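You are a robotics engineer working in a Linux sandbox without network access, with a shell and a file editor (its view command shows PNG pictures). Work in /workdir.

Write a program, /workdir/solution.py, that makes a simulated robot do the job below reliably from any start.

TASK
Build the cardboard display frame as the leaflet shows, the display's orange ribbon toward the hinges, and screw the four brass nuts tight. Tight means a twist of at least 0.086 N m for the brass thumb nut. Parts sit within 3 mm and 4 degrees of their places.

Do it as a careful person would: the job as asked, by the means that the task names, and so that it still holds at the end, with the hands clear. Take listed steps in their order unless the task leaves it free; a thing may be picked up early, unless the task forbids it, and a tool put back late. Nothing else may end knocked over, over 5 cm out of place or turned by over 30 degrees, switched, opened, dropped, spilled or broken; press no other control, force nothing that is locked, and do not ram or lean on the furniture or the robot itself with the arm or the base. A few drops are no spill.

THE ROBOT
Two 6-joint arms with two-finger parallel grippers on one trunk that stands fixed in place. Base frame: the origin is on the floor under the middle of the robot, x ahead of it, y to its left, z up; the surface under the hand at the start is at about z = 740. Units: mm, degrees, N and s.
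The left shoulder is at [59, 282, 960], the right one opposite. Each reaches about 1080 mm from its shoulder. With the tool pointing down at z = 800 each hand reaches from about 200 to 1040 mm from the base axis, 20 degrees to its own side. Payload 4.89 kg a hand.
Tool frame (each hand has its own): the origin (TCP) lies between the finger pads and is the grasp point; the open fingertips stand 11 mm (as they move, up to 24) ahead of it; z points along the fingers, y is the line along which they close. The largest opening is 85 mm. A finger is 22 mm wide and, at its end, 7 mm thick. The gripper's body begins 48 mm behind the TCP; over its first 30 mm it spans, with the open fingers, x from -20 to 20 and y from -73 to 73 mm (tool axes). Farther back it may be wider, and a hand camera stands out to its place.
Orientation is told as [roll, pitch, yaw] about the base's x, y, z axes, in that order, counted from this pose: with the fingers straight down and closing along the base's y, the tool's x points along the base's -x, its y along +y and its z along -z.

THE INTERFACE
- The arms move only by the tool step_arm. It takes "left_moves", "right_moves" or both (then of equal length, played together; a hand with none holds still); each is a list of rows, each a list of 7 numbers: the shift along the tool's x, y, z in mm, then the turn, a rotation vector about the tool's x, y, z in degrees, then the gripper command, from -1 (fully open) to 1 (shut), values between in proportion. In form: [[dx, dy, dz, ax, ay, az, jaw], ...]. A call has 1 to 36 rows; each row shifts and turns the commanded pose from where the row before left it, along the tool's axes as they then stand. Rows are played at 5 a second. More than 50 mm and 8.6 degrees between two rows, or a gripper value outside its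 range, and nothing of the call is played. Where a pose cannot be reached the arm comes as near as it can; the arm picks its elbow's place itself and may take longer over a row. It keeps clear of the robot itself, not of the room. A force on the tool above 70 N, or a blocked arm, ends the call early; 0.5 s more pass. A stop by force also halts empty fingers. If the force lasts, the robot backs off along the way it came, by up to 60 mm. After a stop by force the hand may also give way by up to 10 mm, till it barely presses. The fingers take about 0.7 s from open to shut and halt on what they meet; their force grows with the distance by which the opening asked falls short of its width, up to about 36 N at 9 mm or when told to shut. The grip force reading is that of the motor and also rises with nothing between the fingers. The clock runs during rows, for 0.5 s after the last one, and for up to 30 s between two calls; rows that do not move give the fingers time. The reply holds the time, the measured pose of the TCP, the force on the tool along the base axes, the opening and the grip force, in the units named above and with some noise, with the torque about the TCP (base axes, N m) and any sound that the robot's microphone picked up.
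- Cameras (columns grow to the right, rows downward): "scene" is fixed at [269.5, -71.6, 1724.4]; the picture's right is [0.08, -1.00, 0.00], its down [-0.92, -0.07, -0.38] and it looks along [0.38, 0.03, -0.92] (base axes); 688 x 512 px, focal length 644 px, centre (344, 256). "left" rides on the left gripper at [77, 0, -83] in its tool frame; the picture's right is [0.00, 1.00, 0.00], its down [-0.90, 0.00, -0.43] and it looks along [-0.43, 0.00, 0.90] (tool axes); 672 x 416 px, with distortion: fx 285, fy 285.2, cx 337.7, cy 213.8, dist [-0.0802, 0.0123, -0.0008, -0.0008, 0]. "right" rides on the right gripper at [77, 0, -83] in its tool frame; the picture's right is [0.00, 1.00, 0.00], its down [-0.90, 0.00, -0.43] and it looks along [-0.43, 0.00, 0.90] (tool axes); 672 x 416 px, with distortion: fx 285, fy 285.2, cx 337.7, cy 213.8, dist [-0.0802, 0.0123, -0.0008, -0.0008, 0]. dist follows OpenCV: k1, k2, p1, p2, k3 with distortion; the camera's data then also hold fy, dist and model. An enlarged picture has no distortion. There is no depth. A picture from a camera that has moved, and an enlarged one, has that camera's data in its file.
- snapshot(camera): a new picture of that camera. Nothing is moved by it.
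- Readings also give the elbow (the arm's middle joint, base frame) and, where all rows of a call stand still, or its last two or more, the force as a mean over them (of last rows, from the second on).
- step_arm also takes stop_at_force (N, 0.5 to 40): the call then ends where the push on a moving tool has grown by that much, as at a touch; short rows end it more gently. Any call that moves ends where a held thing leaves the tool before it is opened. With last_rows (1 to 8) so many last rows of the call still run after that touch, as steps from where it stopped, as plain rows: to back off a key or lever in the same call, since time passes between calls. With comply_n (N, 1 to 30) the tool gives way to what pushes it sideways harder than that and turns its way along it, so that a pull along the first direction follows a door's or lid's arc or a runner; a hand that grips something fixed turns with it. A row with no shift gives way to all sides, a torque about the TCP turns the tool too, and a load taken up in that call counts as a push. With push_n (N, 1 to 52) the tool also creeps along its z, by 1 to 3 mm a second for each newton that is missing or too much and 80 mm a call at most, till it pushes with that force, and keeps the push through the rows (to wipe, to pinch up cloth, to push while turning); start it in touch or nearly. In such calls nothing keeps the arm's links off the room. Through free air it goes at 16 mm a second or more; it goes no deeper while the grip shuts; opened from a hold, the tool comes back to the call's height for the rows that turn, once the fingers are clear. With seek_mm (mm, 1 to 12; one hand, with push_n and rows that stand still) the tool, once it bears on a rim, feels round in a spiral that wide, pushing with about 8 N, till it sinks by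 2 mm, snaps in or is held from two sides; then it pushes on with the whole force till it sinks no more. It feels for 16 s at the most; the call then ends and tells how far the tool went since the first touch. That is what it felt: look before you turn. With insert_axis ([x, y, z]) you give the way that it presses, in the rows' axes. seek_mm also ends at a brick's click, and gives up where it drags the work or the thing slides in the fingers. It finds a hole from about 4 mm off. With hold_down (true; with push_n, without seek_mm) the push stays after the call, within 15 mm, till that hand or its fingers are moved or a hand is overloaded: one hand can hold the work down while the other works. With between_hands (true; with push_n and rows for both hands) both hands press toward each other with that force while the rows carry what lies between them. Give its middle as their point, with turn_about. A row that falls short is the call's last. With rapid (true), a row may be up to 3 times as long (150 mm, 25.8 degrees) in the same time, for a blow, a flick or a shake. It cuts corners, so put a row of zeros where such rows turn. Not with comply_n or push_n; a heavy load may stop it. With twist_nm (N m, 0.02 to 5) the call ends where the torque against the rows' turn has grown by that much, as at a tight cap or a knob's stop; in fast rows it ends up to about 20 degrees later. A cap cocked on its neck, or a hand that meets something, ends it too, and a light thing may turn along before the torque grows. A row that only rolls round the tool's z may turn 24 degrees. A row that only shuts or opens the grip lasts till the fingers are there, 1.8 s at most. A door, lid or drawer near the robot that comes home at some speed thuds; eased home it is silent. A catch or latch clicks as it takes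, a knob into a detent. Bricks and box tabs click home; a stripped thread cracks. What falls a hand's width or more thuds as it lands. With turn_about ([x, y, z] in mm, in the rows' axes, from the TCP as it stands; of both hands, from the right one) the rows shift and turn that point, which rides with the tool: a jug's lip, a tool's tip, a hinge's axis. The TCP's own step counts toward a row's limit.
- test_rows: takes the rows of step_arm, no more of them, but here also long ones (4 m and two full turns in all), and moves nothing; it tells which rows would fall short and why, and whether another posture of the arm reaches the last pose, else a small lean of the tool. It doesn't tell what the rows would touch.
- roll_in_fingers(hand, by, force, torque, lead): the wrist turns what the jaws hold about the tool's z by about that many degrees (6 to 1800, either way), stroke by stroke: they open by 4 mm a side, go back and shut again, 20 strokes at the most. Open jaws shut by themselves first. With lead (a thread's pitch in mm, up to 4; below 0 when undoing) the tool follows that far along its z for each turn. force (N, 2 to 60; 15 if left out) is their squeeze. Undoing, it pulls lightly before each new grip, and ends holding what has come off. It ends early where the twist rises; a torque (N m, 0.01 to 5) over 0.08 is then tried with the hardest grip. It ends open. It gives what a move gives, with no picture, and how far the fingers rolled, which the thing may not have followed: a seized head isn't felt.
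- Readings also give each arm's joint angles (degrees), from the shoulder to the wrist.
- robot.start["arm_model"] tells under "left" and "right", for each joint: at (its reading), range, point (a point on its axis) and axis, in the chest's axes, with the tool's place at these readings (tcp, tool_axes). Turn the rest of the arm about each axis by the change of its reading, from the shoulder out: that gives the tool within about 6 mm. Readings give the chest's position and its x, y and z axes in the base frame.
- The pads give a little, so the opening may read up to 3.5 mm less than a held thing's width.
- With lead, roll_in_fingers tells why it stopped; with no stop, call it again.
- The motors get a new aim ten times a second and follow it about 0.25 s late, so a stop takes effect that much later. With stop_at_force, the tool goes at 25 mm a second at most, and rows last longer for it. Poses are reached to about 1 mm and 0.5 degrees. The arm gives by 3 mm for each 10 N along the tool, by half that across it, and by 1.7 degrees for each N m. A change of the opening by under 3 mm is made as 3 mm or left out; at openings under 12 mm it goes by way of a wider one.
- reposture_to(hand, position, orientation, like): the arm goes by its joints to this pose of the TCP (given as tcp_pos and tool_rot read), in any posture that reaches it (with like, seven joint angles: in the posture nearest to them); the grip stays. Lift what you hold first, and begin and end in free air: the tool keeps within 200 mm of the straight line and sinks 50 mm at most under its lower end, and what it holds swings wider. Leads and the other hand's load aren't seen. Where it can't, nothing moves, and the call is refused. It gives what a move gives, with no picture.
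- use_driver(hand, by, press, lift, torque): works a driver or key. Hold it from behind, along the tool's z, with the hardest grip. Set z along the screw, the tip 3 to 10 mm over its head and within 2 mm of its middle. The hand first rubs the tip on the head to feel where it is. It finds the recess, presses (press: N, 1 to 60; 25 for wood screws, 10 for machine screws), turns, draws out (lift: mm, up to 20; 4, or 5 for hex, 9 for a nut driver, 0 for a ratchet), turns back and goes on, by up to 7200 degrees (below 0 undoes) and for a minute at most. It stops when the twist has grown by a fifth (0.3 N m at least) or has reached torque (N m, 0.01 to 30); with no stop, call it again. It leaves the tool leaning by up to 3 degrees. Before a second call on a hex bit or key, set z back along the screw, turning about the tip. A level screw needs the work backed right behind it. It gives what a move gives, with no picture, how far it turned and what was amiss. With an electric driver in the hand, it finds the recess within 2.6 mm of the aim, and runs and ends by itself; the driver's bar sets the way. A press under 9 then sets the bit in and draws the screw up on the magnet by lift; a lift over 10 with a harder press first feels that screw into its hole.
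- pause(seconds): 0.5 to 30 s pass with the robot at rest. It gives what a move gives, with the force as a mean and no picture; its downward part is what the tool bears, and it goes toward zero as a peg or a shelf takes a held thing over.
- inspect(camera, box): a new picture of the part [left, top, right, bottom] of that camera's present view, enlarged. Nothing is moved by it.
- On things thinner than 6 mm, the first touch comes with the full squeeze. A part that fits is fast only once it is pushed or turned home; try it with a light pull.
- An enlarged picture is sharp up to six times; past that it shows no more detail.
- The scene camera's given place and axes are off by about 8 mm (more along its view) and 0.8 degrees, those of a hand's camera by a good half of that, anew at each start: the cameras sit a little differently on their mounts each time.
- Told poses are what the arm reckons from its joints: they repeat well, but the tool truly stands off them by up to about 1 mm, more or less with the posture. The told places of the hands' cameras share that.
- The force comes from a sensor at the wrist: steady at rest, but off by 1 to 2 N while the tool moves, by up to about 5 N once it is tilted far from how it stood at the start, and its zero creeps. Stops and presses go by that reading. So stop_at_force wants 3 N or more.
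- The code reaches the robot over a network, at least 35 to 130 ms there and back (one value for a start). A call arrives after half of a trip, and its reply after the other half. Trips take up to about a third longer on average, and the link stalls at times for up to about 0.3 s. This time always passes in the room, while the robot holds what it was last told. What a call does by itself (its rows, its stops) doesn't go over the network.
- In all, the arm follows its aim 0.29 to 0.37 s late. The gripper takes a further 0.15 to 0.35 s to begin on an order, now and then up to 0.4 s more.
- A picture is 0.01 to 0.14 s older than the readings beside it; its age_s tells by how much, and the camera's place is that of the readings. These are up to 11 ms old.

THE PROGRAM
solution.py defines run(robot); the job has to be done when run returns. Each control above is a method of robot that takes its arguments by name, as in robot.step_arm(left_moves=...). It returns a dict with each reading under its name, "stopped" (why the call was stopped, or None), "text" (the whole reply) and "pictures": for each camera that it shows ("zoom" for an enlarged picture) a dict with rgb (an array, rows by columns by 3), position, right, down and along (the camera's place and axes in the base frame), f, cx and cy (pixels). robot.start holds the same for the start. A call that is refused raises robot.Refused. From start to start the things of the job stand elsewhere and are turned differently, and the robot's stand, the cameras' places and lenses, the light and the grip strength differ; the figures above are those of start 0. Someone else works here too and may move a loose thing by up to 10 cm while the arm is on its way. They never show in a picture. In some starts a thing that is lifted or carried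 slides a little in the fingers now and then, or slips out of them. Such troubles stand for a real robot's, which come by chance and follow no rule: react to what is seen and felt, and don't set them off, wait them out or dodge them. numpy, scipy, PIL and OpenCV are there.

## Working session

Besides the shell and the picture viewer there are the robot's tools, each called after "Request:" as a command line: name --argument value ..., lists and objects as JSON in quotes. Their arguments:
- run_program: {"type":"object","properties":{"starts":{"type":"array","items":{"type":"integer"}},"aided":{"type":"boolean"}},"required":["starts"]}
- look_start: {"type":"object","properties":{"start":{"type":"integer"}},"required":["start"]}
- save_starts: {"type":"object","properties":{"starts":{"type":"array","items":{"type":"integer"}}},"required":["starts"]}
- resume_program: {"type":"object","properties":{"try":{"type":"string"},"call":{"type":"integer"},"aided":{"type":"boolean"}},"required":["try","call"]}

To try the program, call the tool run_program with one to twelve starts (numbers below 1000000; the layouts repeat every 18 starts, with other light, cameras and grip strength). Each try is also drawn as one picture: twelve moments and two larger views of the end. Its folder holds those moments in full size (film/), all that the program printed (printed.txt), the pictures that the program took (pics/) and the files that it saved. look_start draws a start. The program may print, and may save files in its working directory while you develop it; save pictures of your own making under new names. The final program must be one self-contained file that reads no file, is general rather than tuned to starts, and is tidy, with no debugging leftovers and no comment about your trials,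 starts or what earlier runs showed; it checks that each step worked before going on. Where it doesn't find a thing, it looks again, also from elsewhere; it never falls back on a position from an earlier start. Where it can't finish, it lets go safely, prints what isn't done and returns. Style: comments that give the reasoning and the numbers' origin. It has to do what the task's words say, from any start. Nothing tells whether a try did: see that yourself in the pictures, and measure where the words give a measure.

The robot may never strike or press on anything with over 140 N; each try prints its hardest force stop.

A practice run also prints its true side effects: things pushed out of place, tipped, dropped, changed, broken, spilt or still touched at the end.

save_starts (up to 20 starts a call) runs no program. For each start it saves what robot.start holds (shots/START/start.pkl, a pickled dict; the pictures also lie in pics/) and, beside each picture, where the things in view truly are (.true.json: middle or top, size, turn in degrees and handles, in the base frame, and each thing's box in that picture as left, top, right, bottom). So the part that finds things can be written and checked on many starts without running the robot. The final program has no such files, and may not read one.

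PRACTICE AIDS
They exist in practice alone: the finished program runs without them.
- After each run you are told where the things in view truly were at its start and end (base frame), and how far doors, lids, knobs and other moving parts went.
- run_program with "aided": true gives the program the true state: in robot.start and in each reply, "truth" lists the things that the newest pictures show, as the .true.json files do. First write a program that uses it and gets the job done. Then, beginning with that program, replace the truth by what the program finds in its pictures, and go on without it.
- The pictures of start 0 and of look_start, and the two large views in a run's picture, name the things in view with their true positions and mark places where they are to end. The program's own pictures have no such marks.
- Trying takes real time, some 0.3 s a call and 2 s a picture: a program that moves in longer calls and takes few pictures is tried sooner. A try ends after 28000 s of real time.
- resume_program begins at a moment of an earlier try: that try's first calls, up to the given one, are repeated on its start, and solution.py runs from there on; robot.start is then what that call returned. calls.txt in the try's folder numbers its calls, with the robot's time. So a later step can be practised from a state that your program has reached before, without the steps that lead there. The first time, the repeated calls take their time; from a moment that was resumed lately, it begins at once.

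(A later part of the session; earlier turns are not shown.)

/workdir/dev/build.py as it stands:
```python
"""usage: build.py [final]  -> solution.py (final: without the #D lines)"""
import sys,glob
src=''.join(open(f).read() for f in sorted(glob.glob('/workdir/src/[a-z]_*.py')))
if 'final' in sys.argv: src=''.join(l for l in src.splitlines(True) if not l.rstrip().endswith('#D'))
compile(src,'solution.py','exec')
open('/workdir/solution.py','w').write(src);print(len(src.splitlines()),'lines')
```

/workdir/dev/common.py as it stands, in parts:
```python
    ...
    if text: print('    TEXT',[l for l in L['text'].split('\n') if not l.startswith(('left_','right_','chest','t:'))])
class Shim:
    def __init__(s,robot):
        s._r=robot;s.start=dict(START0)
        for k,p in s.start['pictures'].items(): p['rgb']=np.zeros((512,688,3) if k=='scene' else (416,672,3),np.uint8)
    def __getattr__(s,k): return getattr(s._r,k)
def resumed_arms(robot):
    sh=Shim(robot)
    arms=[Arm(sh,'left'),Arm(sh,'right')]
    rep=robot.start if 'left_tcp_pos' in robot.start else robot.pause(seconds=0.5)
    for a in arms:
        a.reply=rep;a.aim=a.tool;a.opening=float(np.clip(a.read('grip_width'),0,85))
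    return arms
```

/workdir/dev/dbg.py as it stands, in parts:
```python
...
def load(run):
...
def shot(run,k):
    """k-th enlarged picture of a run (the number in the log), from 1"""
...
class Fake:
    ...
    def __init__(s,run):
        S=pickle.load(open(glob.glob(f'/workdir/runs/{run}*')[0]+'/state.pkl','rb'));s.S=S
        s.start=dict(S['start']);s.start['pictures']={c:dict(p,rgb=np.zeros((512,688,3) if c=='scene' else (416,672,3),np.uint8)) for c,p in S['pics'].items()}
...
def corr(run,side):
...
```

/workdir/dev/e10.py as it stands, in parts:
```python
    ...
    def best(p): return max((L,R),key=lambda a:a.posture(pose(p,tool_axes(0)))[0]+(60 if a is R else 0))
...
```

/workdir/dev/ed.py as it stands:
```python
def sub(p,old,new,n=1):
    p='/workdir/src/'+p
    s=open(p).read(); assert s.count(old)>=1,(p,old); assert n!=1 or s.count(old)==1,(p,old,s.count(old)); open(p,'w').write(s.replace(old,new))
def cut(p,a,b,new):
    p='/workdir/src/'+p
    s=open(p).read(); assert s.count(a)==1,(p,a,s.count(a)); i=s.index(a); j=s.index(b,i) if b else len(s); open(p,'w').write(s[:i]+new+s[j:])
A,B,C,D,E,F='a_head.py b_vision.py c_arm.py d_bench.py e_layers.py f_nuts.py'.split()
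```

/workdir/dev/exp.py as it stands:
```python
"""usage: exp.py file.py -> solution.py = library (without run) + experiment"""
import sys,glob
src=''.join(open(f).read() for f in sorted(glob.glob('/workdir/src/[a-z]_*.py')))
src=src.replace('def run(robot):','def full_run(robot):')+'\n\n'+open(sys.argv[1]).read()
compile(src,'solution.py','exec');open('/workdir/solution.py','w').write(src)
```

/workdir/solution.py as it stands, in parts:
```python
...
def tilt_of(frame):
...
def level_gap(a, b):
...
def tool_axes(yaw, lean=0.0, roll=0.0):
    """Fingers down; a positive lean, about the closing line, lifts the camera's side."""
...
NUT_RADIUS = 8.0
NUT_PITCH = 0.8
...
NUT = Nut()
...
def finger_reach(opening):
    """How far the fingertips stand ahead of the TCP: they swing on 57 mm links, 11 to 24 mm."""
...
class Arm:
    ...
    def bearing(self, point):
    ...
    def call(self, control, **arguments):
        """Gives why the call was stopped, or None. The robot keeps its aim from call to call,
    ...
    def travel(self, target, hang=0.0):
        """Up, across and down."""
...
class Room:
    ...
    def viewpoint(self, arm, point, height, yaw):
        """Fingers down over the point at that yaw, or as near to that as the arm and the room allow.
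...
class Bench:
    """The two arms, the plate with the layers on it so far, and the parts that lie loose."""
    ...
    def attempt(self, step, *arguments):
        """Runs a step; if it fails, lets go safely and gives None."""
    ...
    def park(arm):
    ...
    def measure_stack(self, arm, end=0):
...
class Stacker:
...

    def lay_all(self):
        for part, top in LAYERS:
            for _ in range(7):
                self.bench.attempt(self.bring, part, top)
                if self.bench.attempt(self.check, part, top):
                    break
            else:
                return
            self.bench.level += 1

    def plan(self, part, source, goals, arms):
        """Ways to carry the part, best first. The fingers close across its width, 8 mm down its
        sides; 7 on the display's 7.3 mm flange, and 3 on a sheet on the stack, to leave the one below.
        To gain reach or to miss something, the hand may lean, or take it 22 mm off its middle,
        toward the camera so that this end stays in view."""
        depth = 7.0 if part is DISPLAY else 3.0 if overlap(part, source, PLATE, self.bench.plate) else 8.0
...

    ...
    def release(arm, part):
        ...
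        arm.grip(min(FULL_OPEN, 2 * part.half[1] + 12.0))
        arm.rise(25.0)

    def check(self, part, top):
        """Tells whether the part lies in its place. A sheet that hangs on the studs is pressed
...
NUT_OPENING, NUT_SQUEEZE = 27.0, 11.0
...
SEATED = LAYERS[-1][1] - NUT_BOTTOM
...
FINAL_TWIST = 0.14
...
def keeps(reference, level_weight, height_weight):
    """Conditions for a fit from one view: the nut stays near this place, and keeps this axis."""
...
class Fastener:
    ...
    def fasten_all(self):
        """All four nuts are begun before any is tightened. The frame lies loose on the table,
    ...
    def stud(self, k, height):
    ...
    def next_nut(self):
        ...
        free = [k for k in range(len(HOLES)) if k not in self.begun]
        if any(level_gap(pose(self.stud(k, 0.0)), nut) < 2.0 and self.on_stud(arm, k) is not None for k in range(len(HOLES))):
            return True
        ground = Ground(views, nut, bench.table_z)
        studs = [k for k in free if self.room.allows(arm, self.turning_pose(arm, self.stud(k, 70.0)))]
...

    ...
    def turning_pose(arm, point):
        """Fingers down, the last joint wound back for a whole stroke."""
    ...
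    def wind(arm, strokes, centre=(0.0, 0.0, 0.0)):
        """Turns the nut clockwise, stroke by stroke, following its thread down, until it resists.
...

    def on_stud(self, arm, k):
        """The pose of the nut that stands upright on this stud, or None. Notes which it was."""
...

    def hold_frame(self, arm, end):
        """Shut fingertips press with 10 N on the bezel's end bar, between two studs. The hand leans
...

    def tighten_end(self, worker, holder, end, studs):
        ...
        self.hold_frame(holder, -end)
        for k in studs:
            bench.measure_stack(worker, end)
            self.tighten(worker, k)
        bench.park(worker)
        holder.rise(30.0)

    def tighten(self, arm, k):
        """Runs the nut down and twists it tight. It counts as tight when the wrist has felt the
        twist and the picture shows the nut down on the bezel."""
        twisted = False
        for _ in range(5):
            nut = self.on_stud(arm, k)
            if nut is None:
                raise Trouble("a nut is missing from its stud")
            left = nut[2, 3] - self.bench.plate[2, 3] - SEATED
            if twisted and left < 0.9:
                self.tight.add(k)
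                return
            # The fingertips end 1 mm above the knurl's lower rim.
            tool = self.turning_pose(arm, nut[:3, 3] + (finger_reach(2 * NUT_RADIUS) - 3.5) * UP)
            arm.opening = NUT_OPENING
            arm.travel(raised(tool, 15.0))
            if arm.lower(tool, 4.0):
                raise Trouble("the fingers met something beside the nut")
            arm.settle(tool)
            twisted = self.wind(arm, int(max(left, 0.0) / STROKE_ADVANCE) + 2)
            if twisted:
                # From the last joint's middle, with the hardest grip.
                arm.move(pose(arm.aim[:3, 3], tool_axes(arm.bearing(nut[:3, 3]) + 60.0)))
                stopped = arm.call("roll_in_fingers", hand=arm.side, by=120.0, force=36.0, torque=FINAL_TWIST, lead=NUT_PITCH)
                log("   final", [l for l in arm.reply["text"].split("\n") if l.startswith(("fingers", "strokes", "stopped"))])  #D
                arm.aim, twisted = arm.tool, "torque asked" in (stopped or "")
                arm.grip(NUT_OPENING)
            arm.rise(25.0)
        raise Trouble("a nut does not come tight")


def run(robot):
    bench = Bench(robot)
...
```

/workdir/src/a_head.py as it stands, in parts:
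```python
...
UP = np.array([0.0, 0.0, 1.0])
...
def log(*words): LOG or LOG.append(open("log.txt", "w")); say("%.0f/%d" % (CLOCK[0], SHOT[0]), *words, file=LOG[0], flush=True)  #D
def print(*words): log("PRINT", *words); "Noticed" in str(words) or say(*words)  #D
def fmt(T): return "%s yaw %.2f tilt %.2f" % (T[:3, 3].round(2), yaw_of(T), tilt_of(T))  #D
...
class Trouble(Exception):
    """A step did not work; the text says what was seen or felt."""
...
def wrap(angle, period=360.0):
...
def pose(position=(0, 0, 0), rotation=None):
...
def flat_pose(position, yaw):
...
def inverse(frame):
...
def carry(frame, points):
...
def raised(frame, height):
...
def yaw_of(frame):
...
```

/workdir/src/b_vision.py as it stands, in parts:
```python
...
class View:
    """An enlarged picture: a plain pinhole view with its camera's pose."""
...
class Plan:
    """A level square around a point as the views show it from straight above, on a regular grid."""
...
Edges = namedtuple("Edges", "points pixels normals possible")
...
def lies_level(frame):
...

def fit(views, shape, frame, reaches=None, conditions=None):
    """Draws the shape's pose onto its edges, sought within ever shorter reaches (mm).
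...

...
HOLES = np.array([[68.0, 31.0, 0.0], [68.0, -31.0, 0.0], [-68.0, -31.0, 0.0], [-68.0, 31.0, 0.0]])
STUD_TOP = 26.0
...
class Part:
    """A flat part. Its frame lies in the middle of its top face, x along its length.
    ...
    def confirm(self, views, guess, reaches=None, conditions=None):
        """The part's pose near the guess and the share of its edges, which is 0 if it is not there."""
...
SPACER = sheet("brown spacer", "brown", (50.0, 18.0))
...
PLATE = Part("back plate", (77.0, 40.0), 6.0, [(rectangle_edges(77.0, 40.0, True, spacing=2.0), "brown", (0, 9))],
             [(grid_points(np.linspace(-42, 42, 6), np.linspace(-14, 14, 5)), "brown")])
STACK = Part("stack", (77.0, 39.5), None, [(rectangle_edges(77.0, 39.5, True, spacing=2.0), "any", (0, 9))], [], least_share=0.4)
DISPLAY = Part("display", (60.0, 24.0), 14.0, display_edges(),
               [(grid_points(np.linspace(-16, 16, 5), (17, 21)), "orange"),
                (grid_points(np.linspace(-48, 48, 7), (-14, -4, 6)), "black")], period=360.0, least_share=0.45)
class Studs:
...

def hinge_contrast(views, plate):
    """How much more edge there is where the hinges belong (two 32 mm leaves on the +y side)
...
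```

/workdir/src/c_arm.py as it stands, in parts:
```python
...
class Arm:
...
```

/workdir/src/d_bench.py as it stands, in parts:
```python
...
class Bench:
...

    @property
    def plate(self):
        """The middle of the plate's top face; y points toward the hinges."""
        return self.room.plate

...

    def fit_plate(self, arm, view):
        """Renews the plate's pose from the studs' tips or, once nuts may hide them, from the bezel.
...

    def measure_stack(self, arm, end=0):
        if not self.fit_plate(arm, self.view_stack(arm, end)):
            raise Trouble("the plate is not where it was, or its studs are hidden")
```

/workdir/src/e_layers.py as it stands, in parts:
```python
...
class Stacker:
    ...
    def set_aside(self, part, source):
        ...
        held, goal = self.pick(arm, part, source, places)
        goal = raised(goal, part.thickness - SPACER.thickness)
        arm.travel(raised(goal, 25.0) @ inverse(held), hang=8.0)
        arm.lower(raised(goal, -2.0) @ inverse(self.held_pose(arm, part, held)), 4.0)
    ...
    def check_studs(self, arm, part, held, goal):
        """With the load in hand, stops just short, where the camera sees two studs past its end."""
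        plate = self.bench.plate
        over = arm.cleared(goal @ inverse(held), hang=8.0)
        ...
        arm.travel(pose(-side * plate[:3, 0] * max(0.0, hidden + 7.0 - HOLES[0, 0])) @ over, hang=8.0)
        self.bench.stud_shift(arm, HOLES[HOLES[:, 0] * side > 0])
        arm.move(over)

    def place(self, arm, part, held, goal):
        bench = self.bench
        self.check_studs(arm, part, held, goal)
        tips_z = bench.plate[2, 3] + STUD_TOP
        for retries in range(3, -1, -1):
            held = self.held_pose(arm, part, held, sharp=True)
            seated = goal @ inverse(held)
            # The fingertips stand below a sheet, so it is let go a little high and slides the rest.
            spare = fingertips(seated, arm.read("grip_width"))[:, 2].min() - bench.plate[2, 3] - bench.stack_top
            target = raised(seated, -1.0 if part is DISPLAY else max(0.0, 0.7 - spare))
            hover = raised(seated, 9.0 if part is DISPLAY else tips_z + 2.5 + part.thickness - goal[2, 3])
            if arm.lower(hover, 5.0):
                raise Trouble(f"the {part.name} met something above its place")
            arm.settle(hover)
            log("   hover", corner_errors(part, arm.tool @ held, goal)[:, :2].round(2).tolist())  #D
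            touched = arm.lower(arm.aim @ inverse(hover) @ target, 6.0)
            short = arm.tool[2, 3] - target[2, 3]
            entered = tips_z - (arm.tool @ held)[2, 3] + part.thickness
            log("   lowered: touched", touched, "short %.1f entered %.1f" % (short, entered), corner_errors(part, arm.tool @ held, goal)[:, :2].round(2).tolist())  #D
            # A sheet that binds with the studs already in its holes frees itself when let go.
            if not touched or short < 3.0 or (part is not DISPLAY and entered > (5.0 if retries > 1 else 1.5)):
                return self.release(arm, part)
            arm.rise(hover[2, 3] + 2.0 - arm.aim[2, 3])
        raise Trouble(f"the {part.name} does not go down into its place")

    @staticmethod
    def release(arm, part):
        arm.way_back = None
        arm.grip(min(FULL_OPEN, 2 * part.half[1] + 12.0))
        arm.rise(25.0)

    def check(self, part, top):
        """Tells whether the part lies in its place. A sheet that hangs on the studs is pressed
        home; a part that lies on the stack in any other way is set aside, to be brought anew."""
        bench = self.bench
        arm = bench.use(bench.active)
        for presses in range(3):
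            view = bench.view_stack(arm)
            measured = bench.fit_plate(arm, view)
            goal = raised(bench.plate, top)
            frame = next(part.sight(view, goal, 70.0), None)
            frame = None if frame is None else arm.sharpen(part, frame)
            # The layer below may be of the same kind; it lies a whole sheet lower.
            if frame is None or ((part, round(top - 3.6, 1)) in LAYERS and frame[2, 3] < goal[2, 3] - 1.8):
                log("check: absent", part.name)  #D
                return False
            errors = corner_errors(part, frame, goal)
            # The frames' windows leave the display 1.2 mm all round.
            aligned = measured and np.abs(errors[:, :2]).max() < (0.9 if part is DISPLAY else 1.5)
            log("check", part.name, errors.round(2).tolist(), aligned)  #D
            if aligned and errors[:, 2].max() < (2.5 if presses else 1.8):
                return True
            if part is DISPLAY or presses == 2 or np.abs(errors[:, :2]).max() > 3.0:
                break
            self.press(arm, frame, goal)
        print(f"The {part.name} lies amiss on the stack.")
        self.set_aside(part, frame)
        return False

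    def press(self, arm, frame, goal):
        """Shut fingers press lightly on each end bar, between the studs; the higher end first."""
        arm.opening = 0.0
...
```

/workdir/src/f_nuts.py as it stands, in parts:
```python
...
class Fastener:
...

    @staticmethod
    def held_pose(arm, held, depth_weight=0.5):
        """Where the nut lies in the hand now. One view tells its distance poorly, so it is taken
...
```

View /workdir/view/a.png

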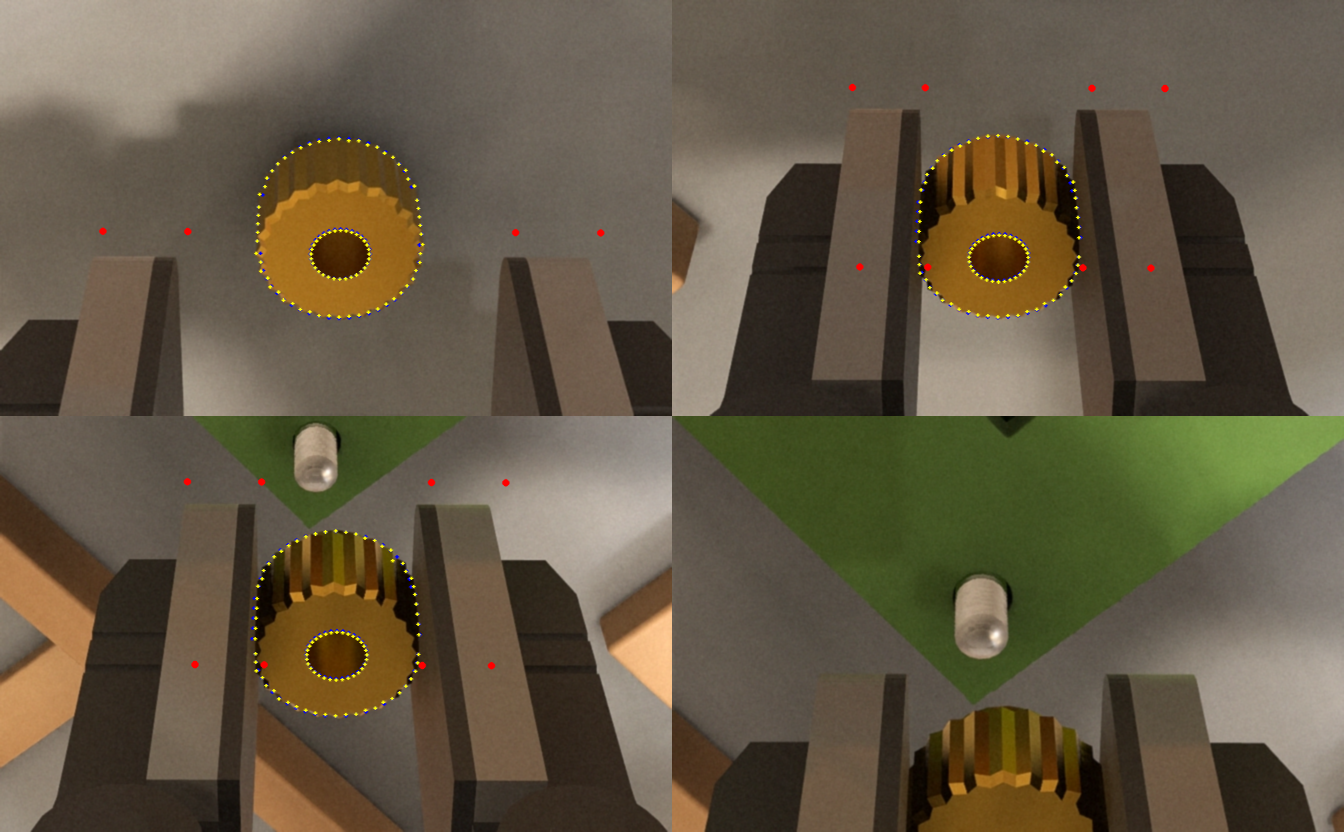

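```bash
cd /workdir && cat > /tmp/e.py <<'EOF'
exec(open('/workdir/dev/ed.py').read())
sub(B,'''def hinge_contrast(views, plate):''','''class Assembly:
    """Shapes, each with its height over the plate, that are fitted as one."""

    reaches = (2.2, 1.5, 1.0, 0.6)
    roughness, caution = Part.roughness, Part.caution
    least_edges = 120

    def __init__(self, members):
        self.members = members

    def edges(self, view, frame, reach):
        found = []
        for shape, height in self.members:
            edges = shape.edges(view, frame @ pose(height * UP), reach)
            found.append(edges._replace(points=edges.points + height * UP))
        *arrays, possible = zip(*found)
        return Edges(*map(np.concatenate, arrays), sum(possible))


def hinge_contrast(views, plate):''')
EOF
python /tmp/e.py; cat > /tmp/a.py <<'EOF'
exec(open('/workdir/dev/dbg.py').read())
for run in ('022_start8','022_start4','022_start17'):
    level=0;print(run)
    L=open(f'runs/{run}/log.txt').read().split('\n')
    for i,l in enumerate(L):
        if ' check ' in l and l.endswith('True'): level+=1
        m=re.match(r'(\d+)/(\d+) plate (\w+) \[([^\]]*)\] yaw (\S+) tilt \S+ share (\S+)',l)
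        if not m or level==6: continue
        lv=level+(' check ' in L[i+1] and L[i+1].endswith('True'))
        if ' check' in L[i+1] and lv==level: continue
        k=int(m[2]);c=corr(run,m[3]);old=flat_pose([float(x) for x in m[4].split()],float(m[5]))
        part,top=([(PLATE,0.0)]+[x for x in LAYERS[:lv] if x[0] is not DISPLAY])[-1]
        vs=[View(shot(run,j),c) for j in (k-1,k)]
        g=flat_pose([*old[:2,3]+0.7,746],yaw_of(old)+0.3)
        a,s=fit(vs,Assembly([(part,top),(Studs(HOLES),0.0)]),g,conditions=lies_level)
        b,s2=fit(vs,Assembly([(part,top)]),g,conditions=lies_level)
        print(k,m[3][0],lv,'old',old[:3,3],m[5],m[6],'| joint',(inverse(old)@a)[:2,3].round(2),a[2,3].round(2),'%.2f %.2f'%(yaw_of(a),s),'| face',(inverse(old)@b)[:2,3].round(2),b[2,3].round(2),'%.2f %.2f'%(yaw_of(b),s2))
EOF
python /tmp/a.py
```

```text
022_start8
28 l 0 old [653.77 -46.26 746.82] -44.95 0.93 | joint [ 0.55 -0.11] 745.61 -44.89 0.59 | face [ 0.63 -0.15] 745.25 -44.99 0.80
38 l 1 old [653.96 -46.52 746.37] -45.09 0.79 | joint [ 0.18 -0.06] 746.84 -45.05 0.69 | face [ 0.29 -0.32] 746.74 -45.29 0.76
43 r 1 old [654.78 -44.58 745.45] -44.91 0.95 | joint [ 0.18 -0.  ] 745.96 -44.91 0.68 | face [ 0.35 -0.23] 745.78 -45.18 0.75
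53 r 2 old [654.78 -44.37 745.28] -44.73 0.86 | joint [-0.44  0.19] 745.6 -44.76 0.63 | face [-0.49  0.48] 745.64 -44.70 0.79
58 l 2 old [654.   -45.9  743.98] -45.06 0.64 | joint [-0.44 -0.03] 746.78 -44.99 0.67 | face [-0.52  0.19] 746.89 -44.82 0.83
89 l 2 old [654.35 -45.89 743.91] -45.27 0.61 | joint [-0.57 -0.28] 746.79 -45.10 0.69 | face [-0.6  -0.29] 746.8 -45.07 0.82
120 l 2 old [654.32 -45.65 743.79] -45.27 0.67 | joint [-0.13 -0.2 ] 746.57 -45.13 0.80 | face [-0.23 -0.07] 746.74 -45.21 0.82
154 l 2 old [654.4  -45.9  744.06] -45.25 0.65 | joint [-0.28 -0.06] 746.91 -45.17 0.69 | face [-0.33  0.25] 746.99 -45.16 0.81
185 l 2 old [654.43 -45.83 744.01] -45.19 0.69 | joint [-0.16 -0.21] 746.91 -45.05 0.80 | face [-0.24 -0.21] 747.07 -45.13 0.85
216 l 2 old [654.41 -45.96 743.98] -45.25 0.68 | joint [-0.03 -0.21] 746.79 -45.06 0.70 | face [-0.1   0.19] 746.88 -45.06 0.81
022_start4
28 l 0 old [622.44 -69.52 746.31] -43.51 0.98 | joint [ 0.34 -0.05] 745.55 -43.53 0.59 | face [ 0.74 -0.11] 744.92 -43.63 0.86
38 l 1 old [622.42 -69.7  746.16] -43.74 1.00 | joint [ 0.32 -0.13] 746.61 -43.67 0.54 | face [ 0.4  -0.56] 746.54 -43.63 0.74
43 r 1 old [623.7  -71.67 745.81] -43.73 0.99 | joint [ 0.35 -0.12] 746.25 -43.66 0.55 | face [ 0.44 -0.53] 746.16 -43.63 0.77
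59 r 2 old [624.01 -71.45 745.92] -43.73 1.00 | joint [-0.39 -0.07] 746.26 -43.70 0.65 | face [-0.46 -0.5 ] 746.35 -43.80 0.79
64 l 2 old [622.57 -69.57 746.23] -43.78 1.00 | joint [-0.4  -0.08] 746.56 -43.75 0.64 | face [-0.48 -0.53] 746.65 -43.85 0.81
83 r 2 old [623.74 -71.57 746.  ] -43.76 0.99 | joint [-0.57 -0.18] 746.42 -43.66 0.61 | face [-0.61 -0.65] 746.42 -43.75 0.82
114 r 2 old [623.64 -71.81 745.94] -43.72 1.00 | joint [-0.2  -0.05] 746.04 -43.70 0.76 | face [-0.27 -0.5 ] 746.11 -43.67 0.80
130 r 3 old [623.94 -71.48 745.83] -43.73 0.99 | joint [-0.12  0.02] 745.93 -43.74 0.73 | face [-0.19  0.28] 746.02 -43.79 0.59
135 r 3 old [623.89 -71.47 745.85] -43.73 0.98 | joint [-0.12  0.  ] 745.99 -43.73 0.76 | face [-0.2   0.27] 746.08 -43.79 0.60
145 r 4 old [624.05 -71.54 745.88] -43.89 0.92 | joint [-0.12  0.11] 745.99 -43.94 0.79 | face [-0.17  0.24] 746.06 -43.95 0.78
150 l 4 old [622.73 -69.85 746.16] -43.91 0.94 | joint [-0.17  0.12] 746.26 -43.98 0.78 | face [-0.21  0.24] 746.32 -44.02 0.76
163 l 5 old [622.48 -69.88 746.08] -43.88 0.87 | joint [ 0.38 -0.22] 746.25 -43.77 0.68 | face [ 0.4  -0.35] 746.24 -43.85 0.81
168 l 5 old [622.48 -69.93 746.14] -43.86 0.87 | joint [ 0.37 -0.24] 746.28 -43.75 0.68 | face [ 0.4  -0.36] 746.25 -43.82 0.83
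178 l 6 old [622.6  -70.06 746.07] -43.93 0.95 | joint [0.44 0.17] 746.21 -43.92 0.65 | face [0.46 0.26] 746.22 -43.89 0.77
022_start17
28 l 0 old [680.89  36.3  746.77] -44.39 0.98 | joint [ 0.11 -0.06] 746.36 -44.36 0.86 | face [0.71 0.01] 745.56 -44.45 0.82
38 l 1 old [681.17  36.41 746.63] -44.56 0.97 | joint [-0.05 -0.06] 746.9 -44.48 0.83 | face [-0.1   0.07] 747.0 -44.27 0.81
64 r 1 old [679.48  36.98 746.17] -44.70 0.80 | joint [-0.03 -0.04] 746.47 -44.62 0.78 | face [-0.07  0.11] 746.55 -44.40 0.78
74 r 2 old [679.6   37.09 746.1 ] -44.64 0.91 | joint [-0.07 -0.04] 746.41 -44.55 0.79 | face [-0.15  0.12] 746.54 -44.31 0.81
79 l 2 old [681.32  36.46 746.69] -44.58 0.95 | joint [-0.09 -0.05] 746.99 -44.48 0.80 | face [-0.19  0.11] 747.16 -44.24 0.81
89 l 3 old [681.33  36.61 746.71] -44.53 0.97 | joint [-0.13  0.03] 746.83 -44.52 0.66 | face [-0.19  0.63] 746.88 -44.51 0.60
94 l 3 old [681.26  36.56 746.69] -44.57 0.99 | joint [-0.09  0.02] 746.78 -44.54 0.65 | face [-0.16  0.65] 746.84 -44.53 0.61
104 l 4 old [681.37  36.12 746.55] -44.44 0.93 | joint [-0.36  0.14] 746.69 -44.47 0.70 | face [-0.39  0.26] 746.66 -44.42 0.77
130 r 4 old [679.38  36.56 746.39] -44.56 0.87 | joint [-0.35  0.17] 746.45 -44.54 0.66 | face [-0.39  0.27] 746.46 -44.54 0.76
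140 r 5 old [679.2   36.1  746.05] -44.64 0.87 | joint [-0.44  0.15] 746.1 -44.64 0.76 | face [-0.46  0.23] 746.1 -44.58 0.85
145 l 5 old [681.07  35.81 746.53] -44.54 0.91 | joint [-0.5   0.13] 746.73 -44.52 0.78 | face [-0.54  0.2 ] 746.73 -44.46 0.84
155 l 6 old [681.19  35.83 747.46] -44.57 0.77 | joint [-0.43 -0.05] 746.76 -44.42 0.74 | face [-0.44 -0.08] 746.72 -44.33 0.83
```

```bash
cd /workdir && cat > /tmp/e.py <<'EOF'
exec(open('/workdir/dev/ed.py').read())
sub(B,'''def fit(views, shape''','''def keeps_plane(reference):
    def conditions(frame):
        return np.append(lies_level(frame), 10.0 * (frame[2, 3] - reference[2, 3]))
    return conditions


def fit(views, shape''')
sub(D,'''    @property
    def stack_top(self):
        return max([top for part, top in LAYERS[:self.level] if part is not DISPLAY], default=0.0)
''','''    def topmost(self, level):
        """The part whose face lies round the studs after so many layers, and that face's height."""
        return [layer for layer in ((PLATE, 0.0),) + LAYERS[:level] if layer[0] is not DISPLAY][-1]

    @property
    def stack_top(self):
        return self.topmost(self.level)[1]
''')
cut(D,'    def fit_plate(self','    def measure_stack','''    def fit_plate(self, arm, view, level):
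        """Renews the plate's pose, with so many layers on it; tells whether that worked.
        The topmost face tells the height best. As it has half a mm of play on the studs,
        their tips then tell the place, until nuts may hide them."""
        part, top = self.topmost(level)
        studs = [Studs(HOLES)] * (level < len(LAYERS))

        def refine(plate):
            face, share = STACK.confirm([view], raised(plate, top), (6.0, 4.0, 2.0), lies_level)
            if not share:
                return plate, 0.0
            plate = flat_pose([*face[:2, 3], plate[2, 3]], yaw_of(face))
            ends = arm.look_at_ends(raised(plate, (top + STUD_TOP) / 2), 16.0)
            plate, share = fit(ends, Assembly([(part, top)] + [(tips, 0.0) for tips in studs]), plate, conditions=lies_level)
            log("   joint", fmt(plate), "share %.2f" % share)  #D
            for tips in studs:
                plate = fit(ends, tips, plate, (1.0, 0.6, 0.4), keeps_plane(plate))[0]
            return plate, share

        plate, share = refine(self.plate)
        if share < 0.33:
            rough = self.find_stack([view], Plan([view], self.plate[:3, 3] + top * UP, 130.0, 1.5))
            if rough is not None:
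                plate, share = refine(rough)
        log("plate", arm.side, fmt(plate), "share %.2f" % share)  #D
        if share >= 0.33:
            self.room.plate = flat_pose(plate[:3, 3], yaw_of(plate))
        return share >= 0.33

    def stud_shift(self, arm, places):
        """How far these studs' tips show from where the plate was measured, with a load in hand."""
        plate, studs = self.plate, Studs(places)

        def keeps_turn(frame):
            return np.append(keeps_plane(plate)(frame), 8.0 * wrap(yaw_of(frame) - yaw_of(plate)))

        seen, share = fit([arm.look(carry(plate, studs.tips), 10.0)], studs, plate, conditions=keeps_turn)
        shift = (carry(seen, places) - carry(plate, places)).mean(0) * [1.0, 1.0, 0.0]
        log("   near studs", shift.round(2), "share %.2f" % share)  #D
        if share < 0.3 or np.linalg.norm(shift) > 1.8:
            raise Trouble("the plate has moved since it was measured")
        return shift

''')
sub(D,'''self.fit_plate(arm, self.view_stack(arm, end)):
            raise Trouble("the plate is not where it was, or its studs are hidden")''','''self.fit_plate(arm, self.view_stack(arm, end), self.level):
            raise Trouble("the stack does not show where and as it should")''')

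sub(E,'''        """With the load in hand, stops just short, where the camera sees two studs past its end."""''','''        """With the load in hand, stops just short, where the camera sees two studs past its end.
        Gives the goal as they show it."""''')
sub(E,'''        self.bench.stud_shift(arm, HOLES[HOLES[:, 0] * side > 0])
        arm.move(over)
''','''        shift = self.bench.stud_shift(arm, HOLES[HOLES[:, 0] * side > 0])
        arm.move(over)
        return pose(shift) @ goal
''')
cut(E,'    def place(self','    @staticmethod\n    def release','''    def place(self, arm, part, held, goal):
        bench = self.bench
        goal = self.check_studs(arm, part, held, goal)
        tips_z = bench.plate[2, 3] + STUD_TOP
        for retries in range(4, -1, -1):
            held = self.held_pose(arm, part, held, sharp=True)
            seated = goal @ inverse(held)
            # The fingertips stand below a sheet, so it is let go a little high and slides the rest.
            spare = fingertips(seated, arm.read("grip_width"))[:, 2].min() - bench.plate[2, 3] - bench.stack_top
            target = raised(seated, -1.0 if part is DISPLAY else max(0.0, 0.7 - spare))
            hover = raised(seated, 9.0 if part is DISPLAY else tips_z + 2.5 + part.thickness - goal[2, 3])
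            if arm.lower(hover, 5.0):
                raise Trouble(f"the {part.name} met something above its place")
            arm.settle(hover)
            log("   hover", corner_errors(part, arm.tool @ held, goal)[:, :2].round(2).tolist())  #D
            touched = arm.lower(arm.aim @ inverse(hover) @ target, 6.0)
            short = arm.tool[2, 3] - target[2, 3]
            entered = tips_z - (arm.tool @ held)[2, 3] + part.thickness
            log("   lowered: touched", touched, "short %.1f entered %.1f" % (short, entered), corner_errors(part, arm.tool @ held, goal)[:, :2].round(2).tolist())  #D
            down = not touched or short < 3.0
            if part is DISPLAY:
                # No stud guides it, and each landing errs anew by the arm's 1 mm steps.
                done = down and np.abs(corner_errors(part, arm.tool @ held, goal)[:, :2]).max() < 0.85 - 0.1 * retries
            else:
                # A sheet that binds with the studs already in its holes frees itself when let go.
                done = down or entered > (5.0 if retries > 2 else 1.5)
            if done:
                return self.release(arm, part)
            arm.rise(hover[2, 3] + 2.0 - arm.aim[2, 3])
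        raise Trouble(f"the {part.name} does not go down into its place")

''')
cut(E,'    def check(self','    def press(self','''    def check(self, part, top):
        """Tells whether the part lies in its place. A sheet that hangs on the studs is pressed
        home; a part that lies on the stack in any other way is taken up and laid again."""
        bench = self.bench
        arm, pressed = bench.use(bench.active), False
        for _ in range(5):
            view = bench.view_stack(arm)
            frame = next(part.sight(view, raised(bench.plate, top), 70.0), None)
            frame = None if frame is None else arm.sharpen(part, frame)
            # The layer below may be of the same kind; it lies a whole sheet lower.
            if frame is None or ((part, round(top - 3.6, 1)) in LAYERS and frame[2, 3] < bench.plate[2, 3] + top - 1.8):
                log("check: absent", part.name)  #D
                return False
            down = corner_errors(part, frame, raised(bench.plate, top))[:, 2].max() < (2.5 if pressed else 1.8)
            measured = down and bench.fit_plate(arm, view, bench.level + 1)
            goal = raised(bench.plate, top)
            offset = np.abs(corner_errors(part, frame, goal)[:, :2]).max()
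            log("check", part.name, corner_errors(part, frame, goal).round(2).tolist(), down, measured)  #D
            # The frames' windows leave the display 1.2 mm all round.
            if measured and offset < (0.9 if part is DISPLAY else 1.5):
                return True
            pressed = not (pressed or down or part is DISPLAY or offset > 3.0)
            if pressed:
                self.press(arm, frame, goal)
            else:
                print(f"The {part.name} lies amiss on the stack.")
                self.place(arm, part, *self.pick(arm, part, frame, [goal]))
        return False

''')
sub(E,'''        goal = raised(goal, part.thickness - SPACER.thickness)
''','')
EOF
python /tmp/e.py; python dev/build.py; python dev/names.py
```

```text
1709 lines
unused local points shows_faces 381
unused local colour shows_faces 381
unused local out contour 535
unused local hull edges 547
unused local tile tile_boxes 876
unused local lying set_aside 1166
unused local plate find_spots 1400
unused local taken find_spots 1400
unused globals {'run'}
max line 135
```

```bash
cd /workdir && cat > /tmp/e.py <<'EOF'
exec(open('/workdir/dev/ed.py').read())
cut(E,'    def lay_all','    def plan(','''    def lay_all(self):
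        for part, top in LAYERS:
            # None stands for a check that failed: the part may lie on the stack then, so no other is brought.
            in_place = False
            for _ in range(7):
                if in_place is False:
                    self.bench.attempt(self.bring, part, top)
                in_place = self.bench.attempt(self.check, part, top)
                if in_place:
                    break
            else:
                return
            self.bench.level += 1

''')
cut(E,'            measured = down and','    def press(self','''            if down and not bench.fit_plate(arm, view, bench.level + 1):
                raise Trouble("the stack does not show where and as it should")
            goal = raised(bench.plate, top)
            offset = np.abs(corner_errors(part, frame, goal)[:, :2]).max()
            log("check", part.name, corner_errors(part, frame, goal).round(2).tolist(), down)  #D
            # The frames' windows leave the display 1.2 mm all round.
            if down and offset < (0.9 if part is DISPLAY else 1.5):
                return True
            pressed = not (pressed or down or part is DISPLAY or offset > 3.0)
            if pressed:
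                self.press(arm, frame, goal)
            else:
                print(f"The {part.name} lies amiss on the stack.")
                self.place(arm, part, *self.pick(arm, part, frame, [goal]))
        raise Trouble(f"the {part.name} does not stay in its place")

''')
sub(F,'''        if any(level_gap(pose(self.stud(k, 0.0)), nut) < 2.0 and self.on_stud(arm, k) is not None for k in range(len(HOLES))):
            return True
''','''        for k in range(len(HOLES)):
            if level_gap(pose(self.stud(k, 0.0)), nut) < 3.0 and self.on_stud(arm, k, nut[:3, 3]) is not None:
                return True
''')
sub(F,'''        arm.rise(25.0)
        if self.on_stud(arm, k) is None:
''','''        left_at = carry(arm.tool, held[:3, 3])
        arm.rise(25.0)
        if self.on_stud(arm, k, left_at) is None:
''')
cut(F,'    def on_stud(','    def hold_frame','''    def on_stud(self, arm, k, middle):
        """The pose of the nut that stands upright on this stud, or None. Notes which it was.
        middle is where to expect it, as the hand drags the loose frame a little."""
        arm.opening = max(arm.opening, NUT_OPENING + 16.0)
        arm.travel(self.room.viewpoint(arm, middle, 65.0, yaw_of(arm.aim) + 180.0))
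        nut, share = fit([arm.look([middle], 20.0)], NUT, pose(middle), (4.0,) + NUT.reaches, keeps(pose(middle), 1.0, 0.3))
        log("   nut on stud", k, fmt(inverse(self.bench.plate @ pose(HOLES[k])) @ nut), "share %.2f" % share, "off expected", (nut[:3, 3] - middle).round(2))  #D
        if share < 0.5 or level_gap(nut, pose(middle)) > 3.5 or tilt_of(nut) > 7.0:
            self.begun.discard(k)
            return None
        self.begun.add(k)
        return nut

''')
cut(F,'        for k in studs:\n            bench.measure_stack(worker, end)','def run(robot)','''        for k in studs:
            self.tighten(worker, k, end)
        bench.park(worker)
        holder.rise(30.0)

    def tighten(self, arm, k, end):
        """Runs the nut down and twists it tight. It counts as tight when the wrist has felt the
        twist and the picture shows the nut down on the bezel; one just begun stands 3.5 mm higher."""
        twisted = False
        for _ in range(4):
            self.bench.measure_stack(arm, end)
            nut = self.on_stud(arm, k, self.stud(k, SEATED + 1.5))
            if nut is None:
                raise Trouble("a nut is missing from its stud")
            if twisted and nut[2, 3] < self.stud(k, SEATED + 1.8)[2]:
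                self.tight.add(k)
                return
            # The fingertips end 1 mm above the knurl's lower rim.
            tool = self.turning_pose(arm, nut[:3, 3] + (finger_reach(2 * NUT_RADIUS) - 3.5) * UP)
            arm.opening = NUT_OPENING
            arm.travel(raised(tool, 15.0))
            if arm.lower(tool, 4.0):
                raise Trouble("the fingers met something beside the nut")
            arm.settle(tool)
            twisted = self.wind(arm, 7)
            if twisted:
                # From the last joint's middle, with the hardest grip.
                arm.move(pose(arm.aim[:3, 3], tool_axes(arm.bearing(nut[:3, 3]) + 60.0)))
                stopped = arm.call("roll_in_fingers", hand=arm.side, by=120.0, force=36.0, torque=FINAL_TWIST, lead=NUT_PITCH)
                log("   final", [l for l in arm.reply["text"].split("\\n") if l.startswith(("fingers", "strokes", "stopped"))])  #D
                arm.aim, twisted = arm.tool, "torque asked" in (stopped or "")
                arm.grip(NUT_OPENING)
            arm.rise(25.0)
        raise Trouble("a nut does not come tight")


''')
EOF
python /tmp/e.py; python dev/build.py; python dev/names.py | grep -v "unused local"
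cat > dev/res.py <<'EOF'
"""usage: res.py run [exp.py] -> solution.py that resumes the nut phase of that run; prints the call number"""
import sys,pickle,glob,numpy as np
d=glob.glob(f'/workdir/runs/{sys.argv[1]}')[0]
S=pickle.load(open(d+'/state.pkl','rb'))
def conv(x):
    if isinstance(x,dict): return {k:conv(v) for k,v in x.items() if k not in('rgb','text','truth')}
    if isinstance(x,np.ndarray): return x.tolist()
    if isinstance(x,(list,tuple)): return [conv(v) for v in x]
    if isinstance(x,np.generic): return x.item()
    return x
src=''.join(open(f).read() for f in sorted(glob.glob('/workdir/src/[a-z]_*.py'))).replace('def run(robot):','def full_run(robot):')
src+='\nSTATE='+repr(conv(S))+'''
class Shim:
    def __init__(s,robot):
        s._r=robot;s.start=dict(STATE['start'])
        s.start['pictures']={c:dict(p,rgb=np.zeros((512,688,3) if c=='scene' else (416,672,3),np.uint8)) for c,p in STATE['pics'].items()}
    def __getattr__(s,k): return getattr(s._r,k)
def resumed(robot):
    bench=Bench(Shim(robot));rep=robot.pause(seconds=0.5)
    for a,c in zip(bench.arms,STATE['corr']):
        a.reply=rep;a.aim=a.tool;a.opening=float(np.clip(a.read('grip_width'),0,85));a.correction=np.array(c)
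    bench.room.plate=np.array(STATE['plate']);bench.room.ground=np.array(STATE['ground'],np.float32);bench.level=6
    return bench
def run(robot):
    bench=resumed(robot);f=Fastener(bench);f.fasten_all()
    for arm in bench.arms: bench.attempt(bench.park,arm)
    log("end");print("tight",f.tight)
'''
if len(sys.argv)>2: src+=open(sys.argv[2]).read()
compile(src,'solution.py','exec');open('/workdir/solution.py','w').write(src)
L=[l.split() for l in open(d+'/calls.txt') if l[0].isdigit()]
print(S['t'],[l for l in L if abs(float(l[1])-S['t'])<2])
EOF
cat > /tmp/x.py <<'EOF'
def nuts(arm,tag):
    r=arm.robot.snapshot(camera=arm.side);T=arm.tool
    for t in r.get('truth') or []:
        if 'nut' in t['name']:
            p=np.array(t.get('middle') or t.get('top'),float);q=carry(inverse(T),p)
            if np.linalg.norm(q)<80: log('   TRUTH',tag,p,'in tool',q.round(2))
_g=Arm.grip
def grip(self,o):
    if o==NUT_SQUEEZE and self.opening!=o and COUNT[0]<7: nuts(self,'before')
    w=_g(self,o)
    if o==NUT_SQUEEZE and COUNT[0]<7: nuts(self,'after');COUNT[0]+=1
    return w
COUNT=[0];Arm.grip=grip
EOF
python dev/res.py 022_start4 /tmp/x.py; head -c 900 shots/4/pics/*scene*.true.json
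```

```text
1715 lines
unused globals {'run'}
max line 135
425.7 [['380', '424.4', 's', 'step_arm'], ['381', '425.7', 's', 'step_arm'], ['382', '425.7', 's', 'inspect'], ['383', '425.8', 's', 'inspect'], ['384', '425.9', 's', 'inspect'], ['385', '426.2', 's', 'inspect'], ['386', '426.2', 's', 'inspect']]
{"time_s": 0.0, "things": [{"name": "oak back plate", "centre": [628.0, -64.0, 756.0], "size": [154.0, 96.0, 32.0], "yaw": -44.0, "tilt": 0, "foot_top_z": [740.0, 772.0], "box": [339, 205, 443, 290]}, {"name": "brown spacer sheet", "centre": [426.0, -8.0, 754.0], "size": [154.0, 78.0, 4.0], "yaw": -47.0, "tilt": 0, "foot_top_z": [752.0, 756.0], "box": [215, 199, 319, 286]}, {"name": "brown spacer sheet", "centre": [837.0, -128.0, 754.0], "size": [154.0, 78.0, 4.0], "yaw": -41.0, "tilt": 0, "foot_top_z": [752.0, 756.0], "box": [473, 205, 578, 287]}, {"name": "white frame sheet", "centre": [766.0, -211.0, 754.0], "size": [154.0, 78.0, 4.0], "yaw": -42.0, "tilt": 0, "foot_top_z": [752.0, 756.0], "box": [447, 263, 555, 349]}, {"name": "white frame sheet", "centre": [509.0, 65.0, 754.0], "size": [154.0, 78.0, 4.0], "yaw": -47.0, "tilt": 0, "foot_top_z": [752.0, 756.0], "box": [253, 147, 355, 
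```

```bash
cd /workdir && sed -i "s/t.get('middle') or t.get('top')/t['centre']/" /tmp/x.py && python dev/res.py 022_start4 /tmp/x.py
```

```text
425.7 [['380', '424.4', 's', 'step_arm'], ['381', '425.7', 's', 'step_arm'], ['382', '425.7', 's', 'inspect'], ['383', '425.8', 's', 'inspect'], ['384', '425.9', 's', 'inspect'], ['385', '426.2', 's', 'inspect'], ['386', '426.2', 's', 'inspect']]
```

Request:
resume_program --try "022_start4" --call 386 --aided true

```text
start 4: the program ran to its end; ended at 1070 s after 355 calls; force stops 0; side effects: none; picture: runs/023_start4/film.png
truly, at the start (base frame, mm): oak back plate middle [628.0, -64.0, 756.0], turned -44.0 degrees; brown spacer sheet middle [426.0, -8.0, 754.0], turned -47.0 degrees; brown spacer sheet middle [837.0, -128.0, 754.0], turned -41.0 degrees; white frame sheet middle [766.0, -211.0, 754.0], turned -42.0 degrees; white frame sheet middle [509.0, 65.0, 754.0], turned -47.0 degrees; green bezel sheet middle [591.0, 138.0, 754.0], turned -48.0 degrees; display panel middle [725.0, 6.0, 747.0], turned -54.0 degrees; brass thumb nut middle [479.0, -165.0, 746.0], turned -100.0 degrees; brass thumb nut middle [394.0, -105.0, 746.0], turned -57.0 degrees; brass thumb nut middle [712.0, -272.0, 746.0], turned -60.0 degrees; brass thumb nut middle [624.0, -311.0, 746.0], turned -87.0 degrees; sheet rest middle [509.0, 65.0, 746.0], turned -48.0 degrees; frame leaflet middle [826.0, 136.0, 873.0], turned -46.0 degrees; mailer left front ear middle [833.0, -496.0, 741.0], turned to -0.0 degrees (shut 90.0, open 0.0); mailer left inner wall middle [839.0, -379.0, 741.0], turned to 0.0 degrees (shut 90.0, open 0.0); mailer left wall top middle [863.0, -403.0, 741.0], turned to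 0.0 degrees (shut 90.0, open 0.0)
truly, at the end (base frame, mm): oak back plate middle [630.0, -73.0, 756.0], turned -52.0 degrees; brown spacer sheet middle [624.0, -79.0, 749.0], turned -52.0 degrees; brown spacer sheet middle [624.0, -79.0, 752.0], turned -52.0 degrees; white frame sheet middle [625.0, -78.0, 756.0], turned -52.0 degrees; white frame sheet middle [624.0, -79.0, 759.0], turned -52.0 degrees; green bezel sheet middle [624.0, -78.0, 763.0], turned -52.0 degrees; display panel middle [624.0, -79.0, 754.0], turned -52.0 degrees; brass thumb nut middle [690.0, -113.0, 771.0], turned 99.0 degrees; brass thumb nut middle [558.0, -43.0, 771.0], turned -90.0 degrees; brass thumb nut middle [607.0, -5.0, 771.0], turned -61.0 degrees; brass thumb nut middle [641.0, -151.0, 771.0], turned -82.0 degrees; door middle [440.0, 793.0, 999.0], turned to 0.0 degrees (shut 0.0, open 100.0); peg strip middle [552.0, -148.0, 747.0], turned -45.0 degrees
truly, parts that move: mailer left front ear turns from 90 (shut) to 0 (open) degrees: -0 at the start, -0 to -0 on the way, -0 at the end; mailer left inner wall turns from 90 (shut) to 0 (open) degrees: 0 at the start, 0 to 0 on the way, 0 at the end; mailer left wall top turns from 90 (shut) to 0 (open) degrees: 0 at the start, 0 to 0 on the way, 0 at the end; door turns from 0 (shut) to 100 (open) degrees: 0 at the start, 0 to 0 on the way, 0 at the end; mailer left outer wall turns from 90 (shut) to 0 (open) degrees: -0 at the start, -0 to -0 on the way, -0 at the end
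tight {0, 1, 2, 3}
```

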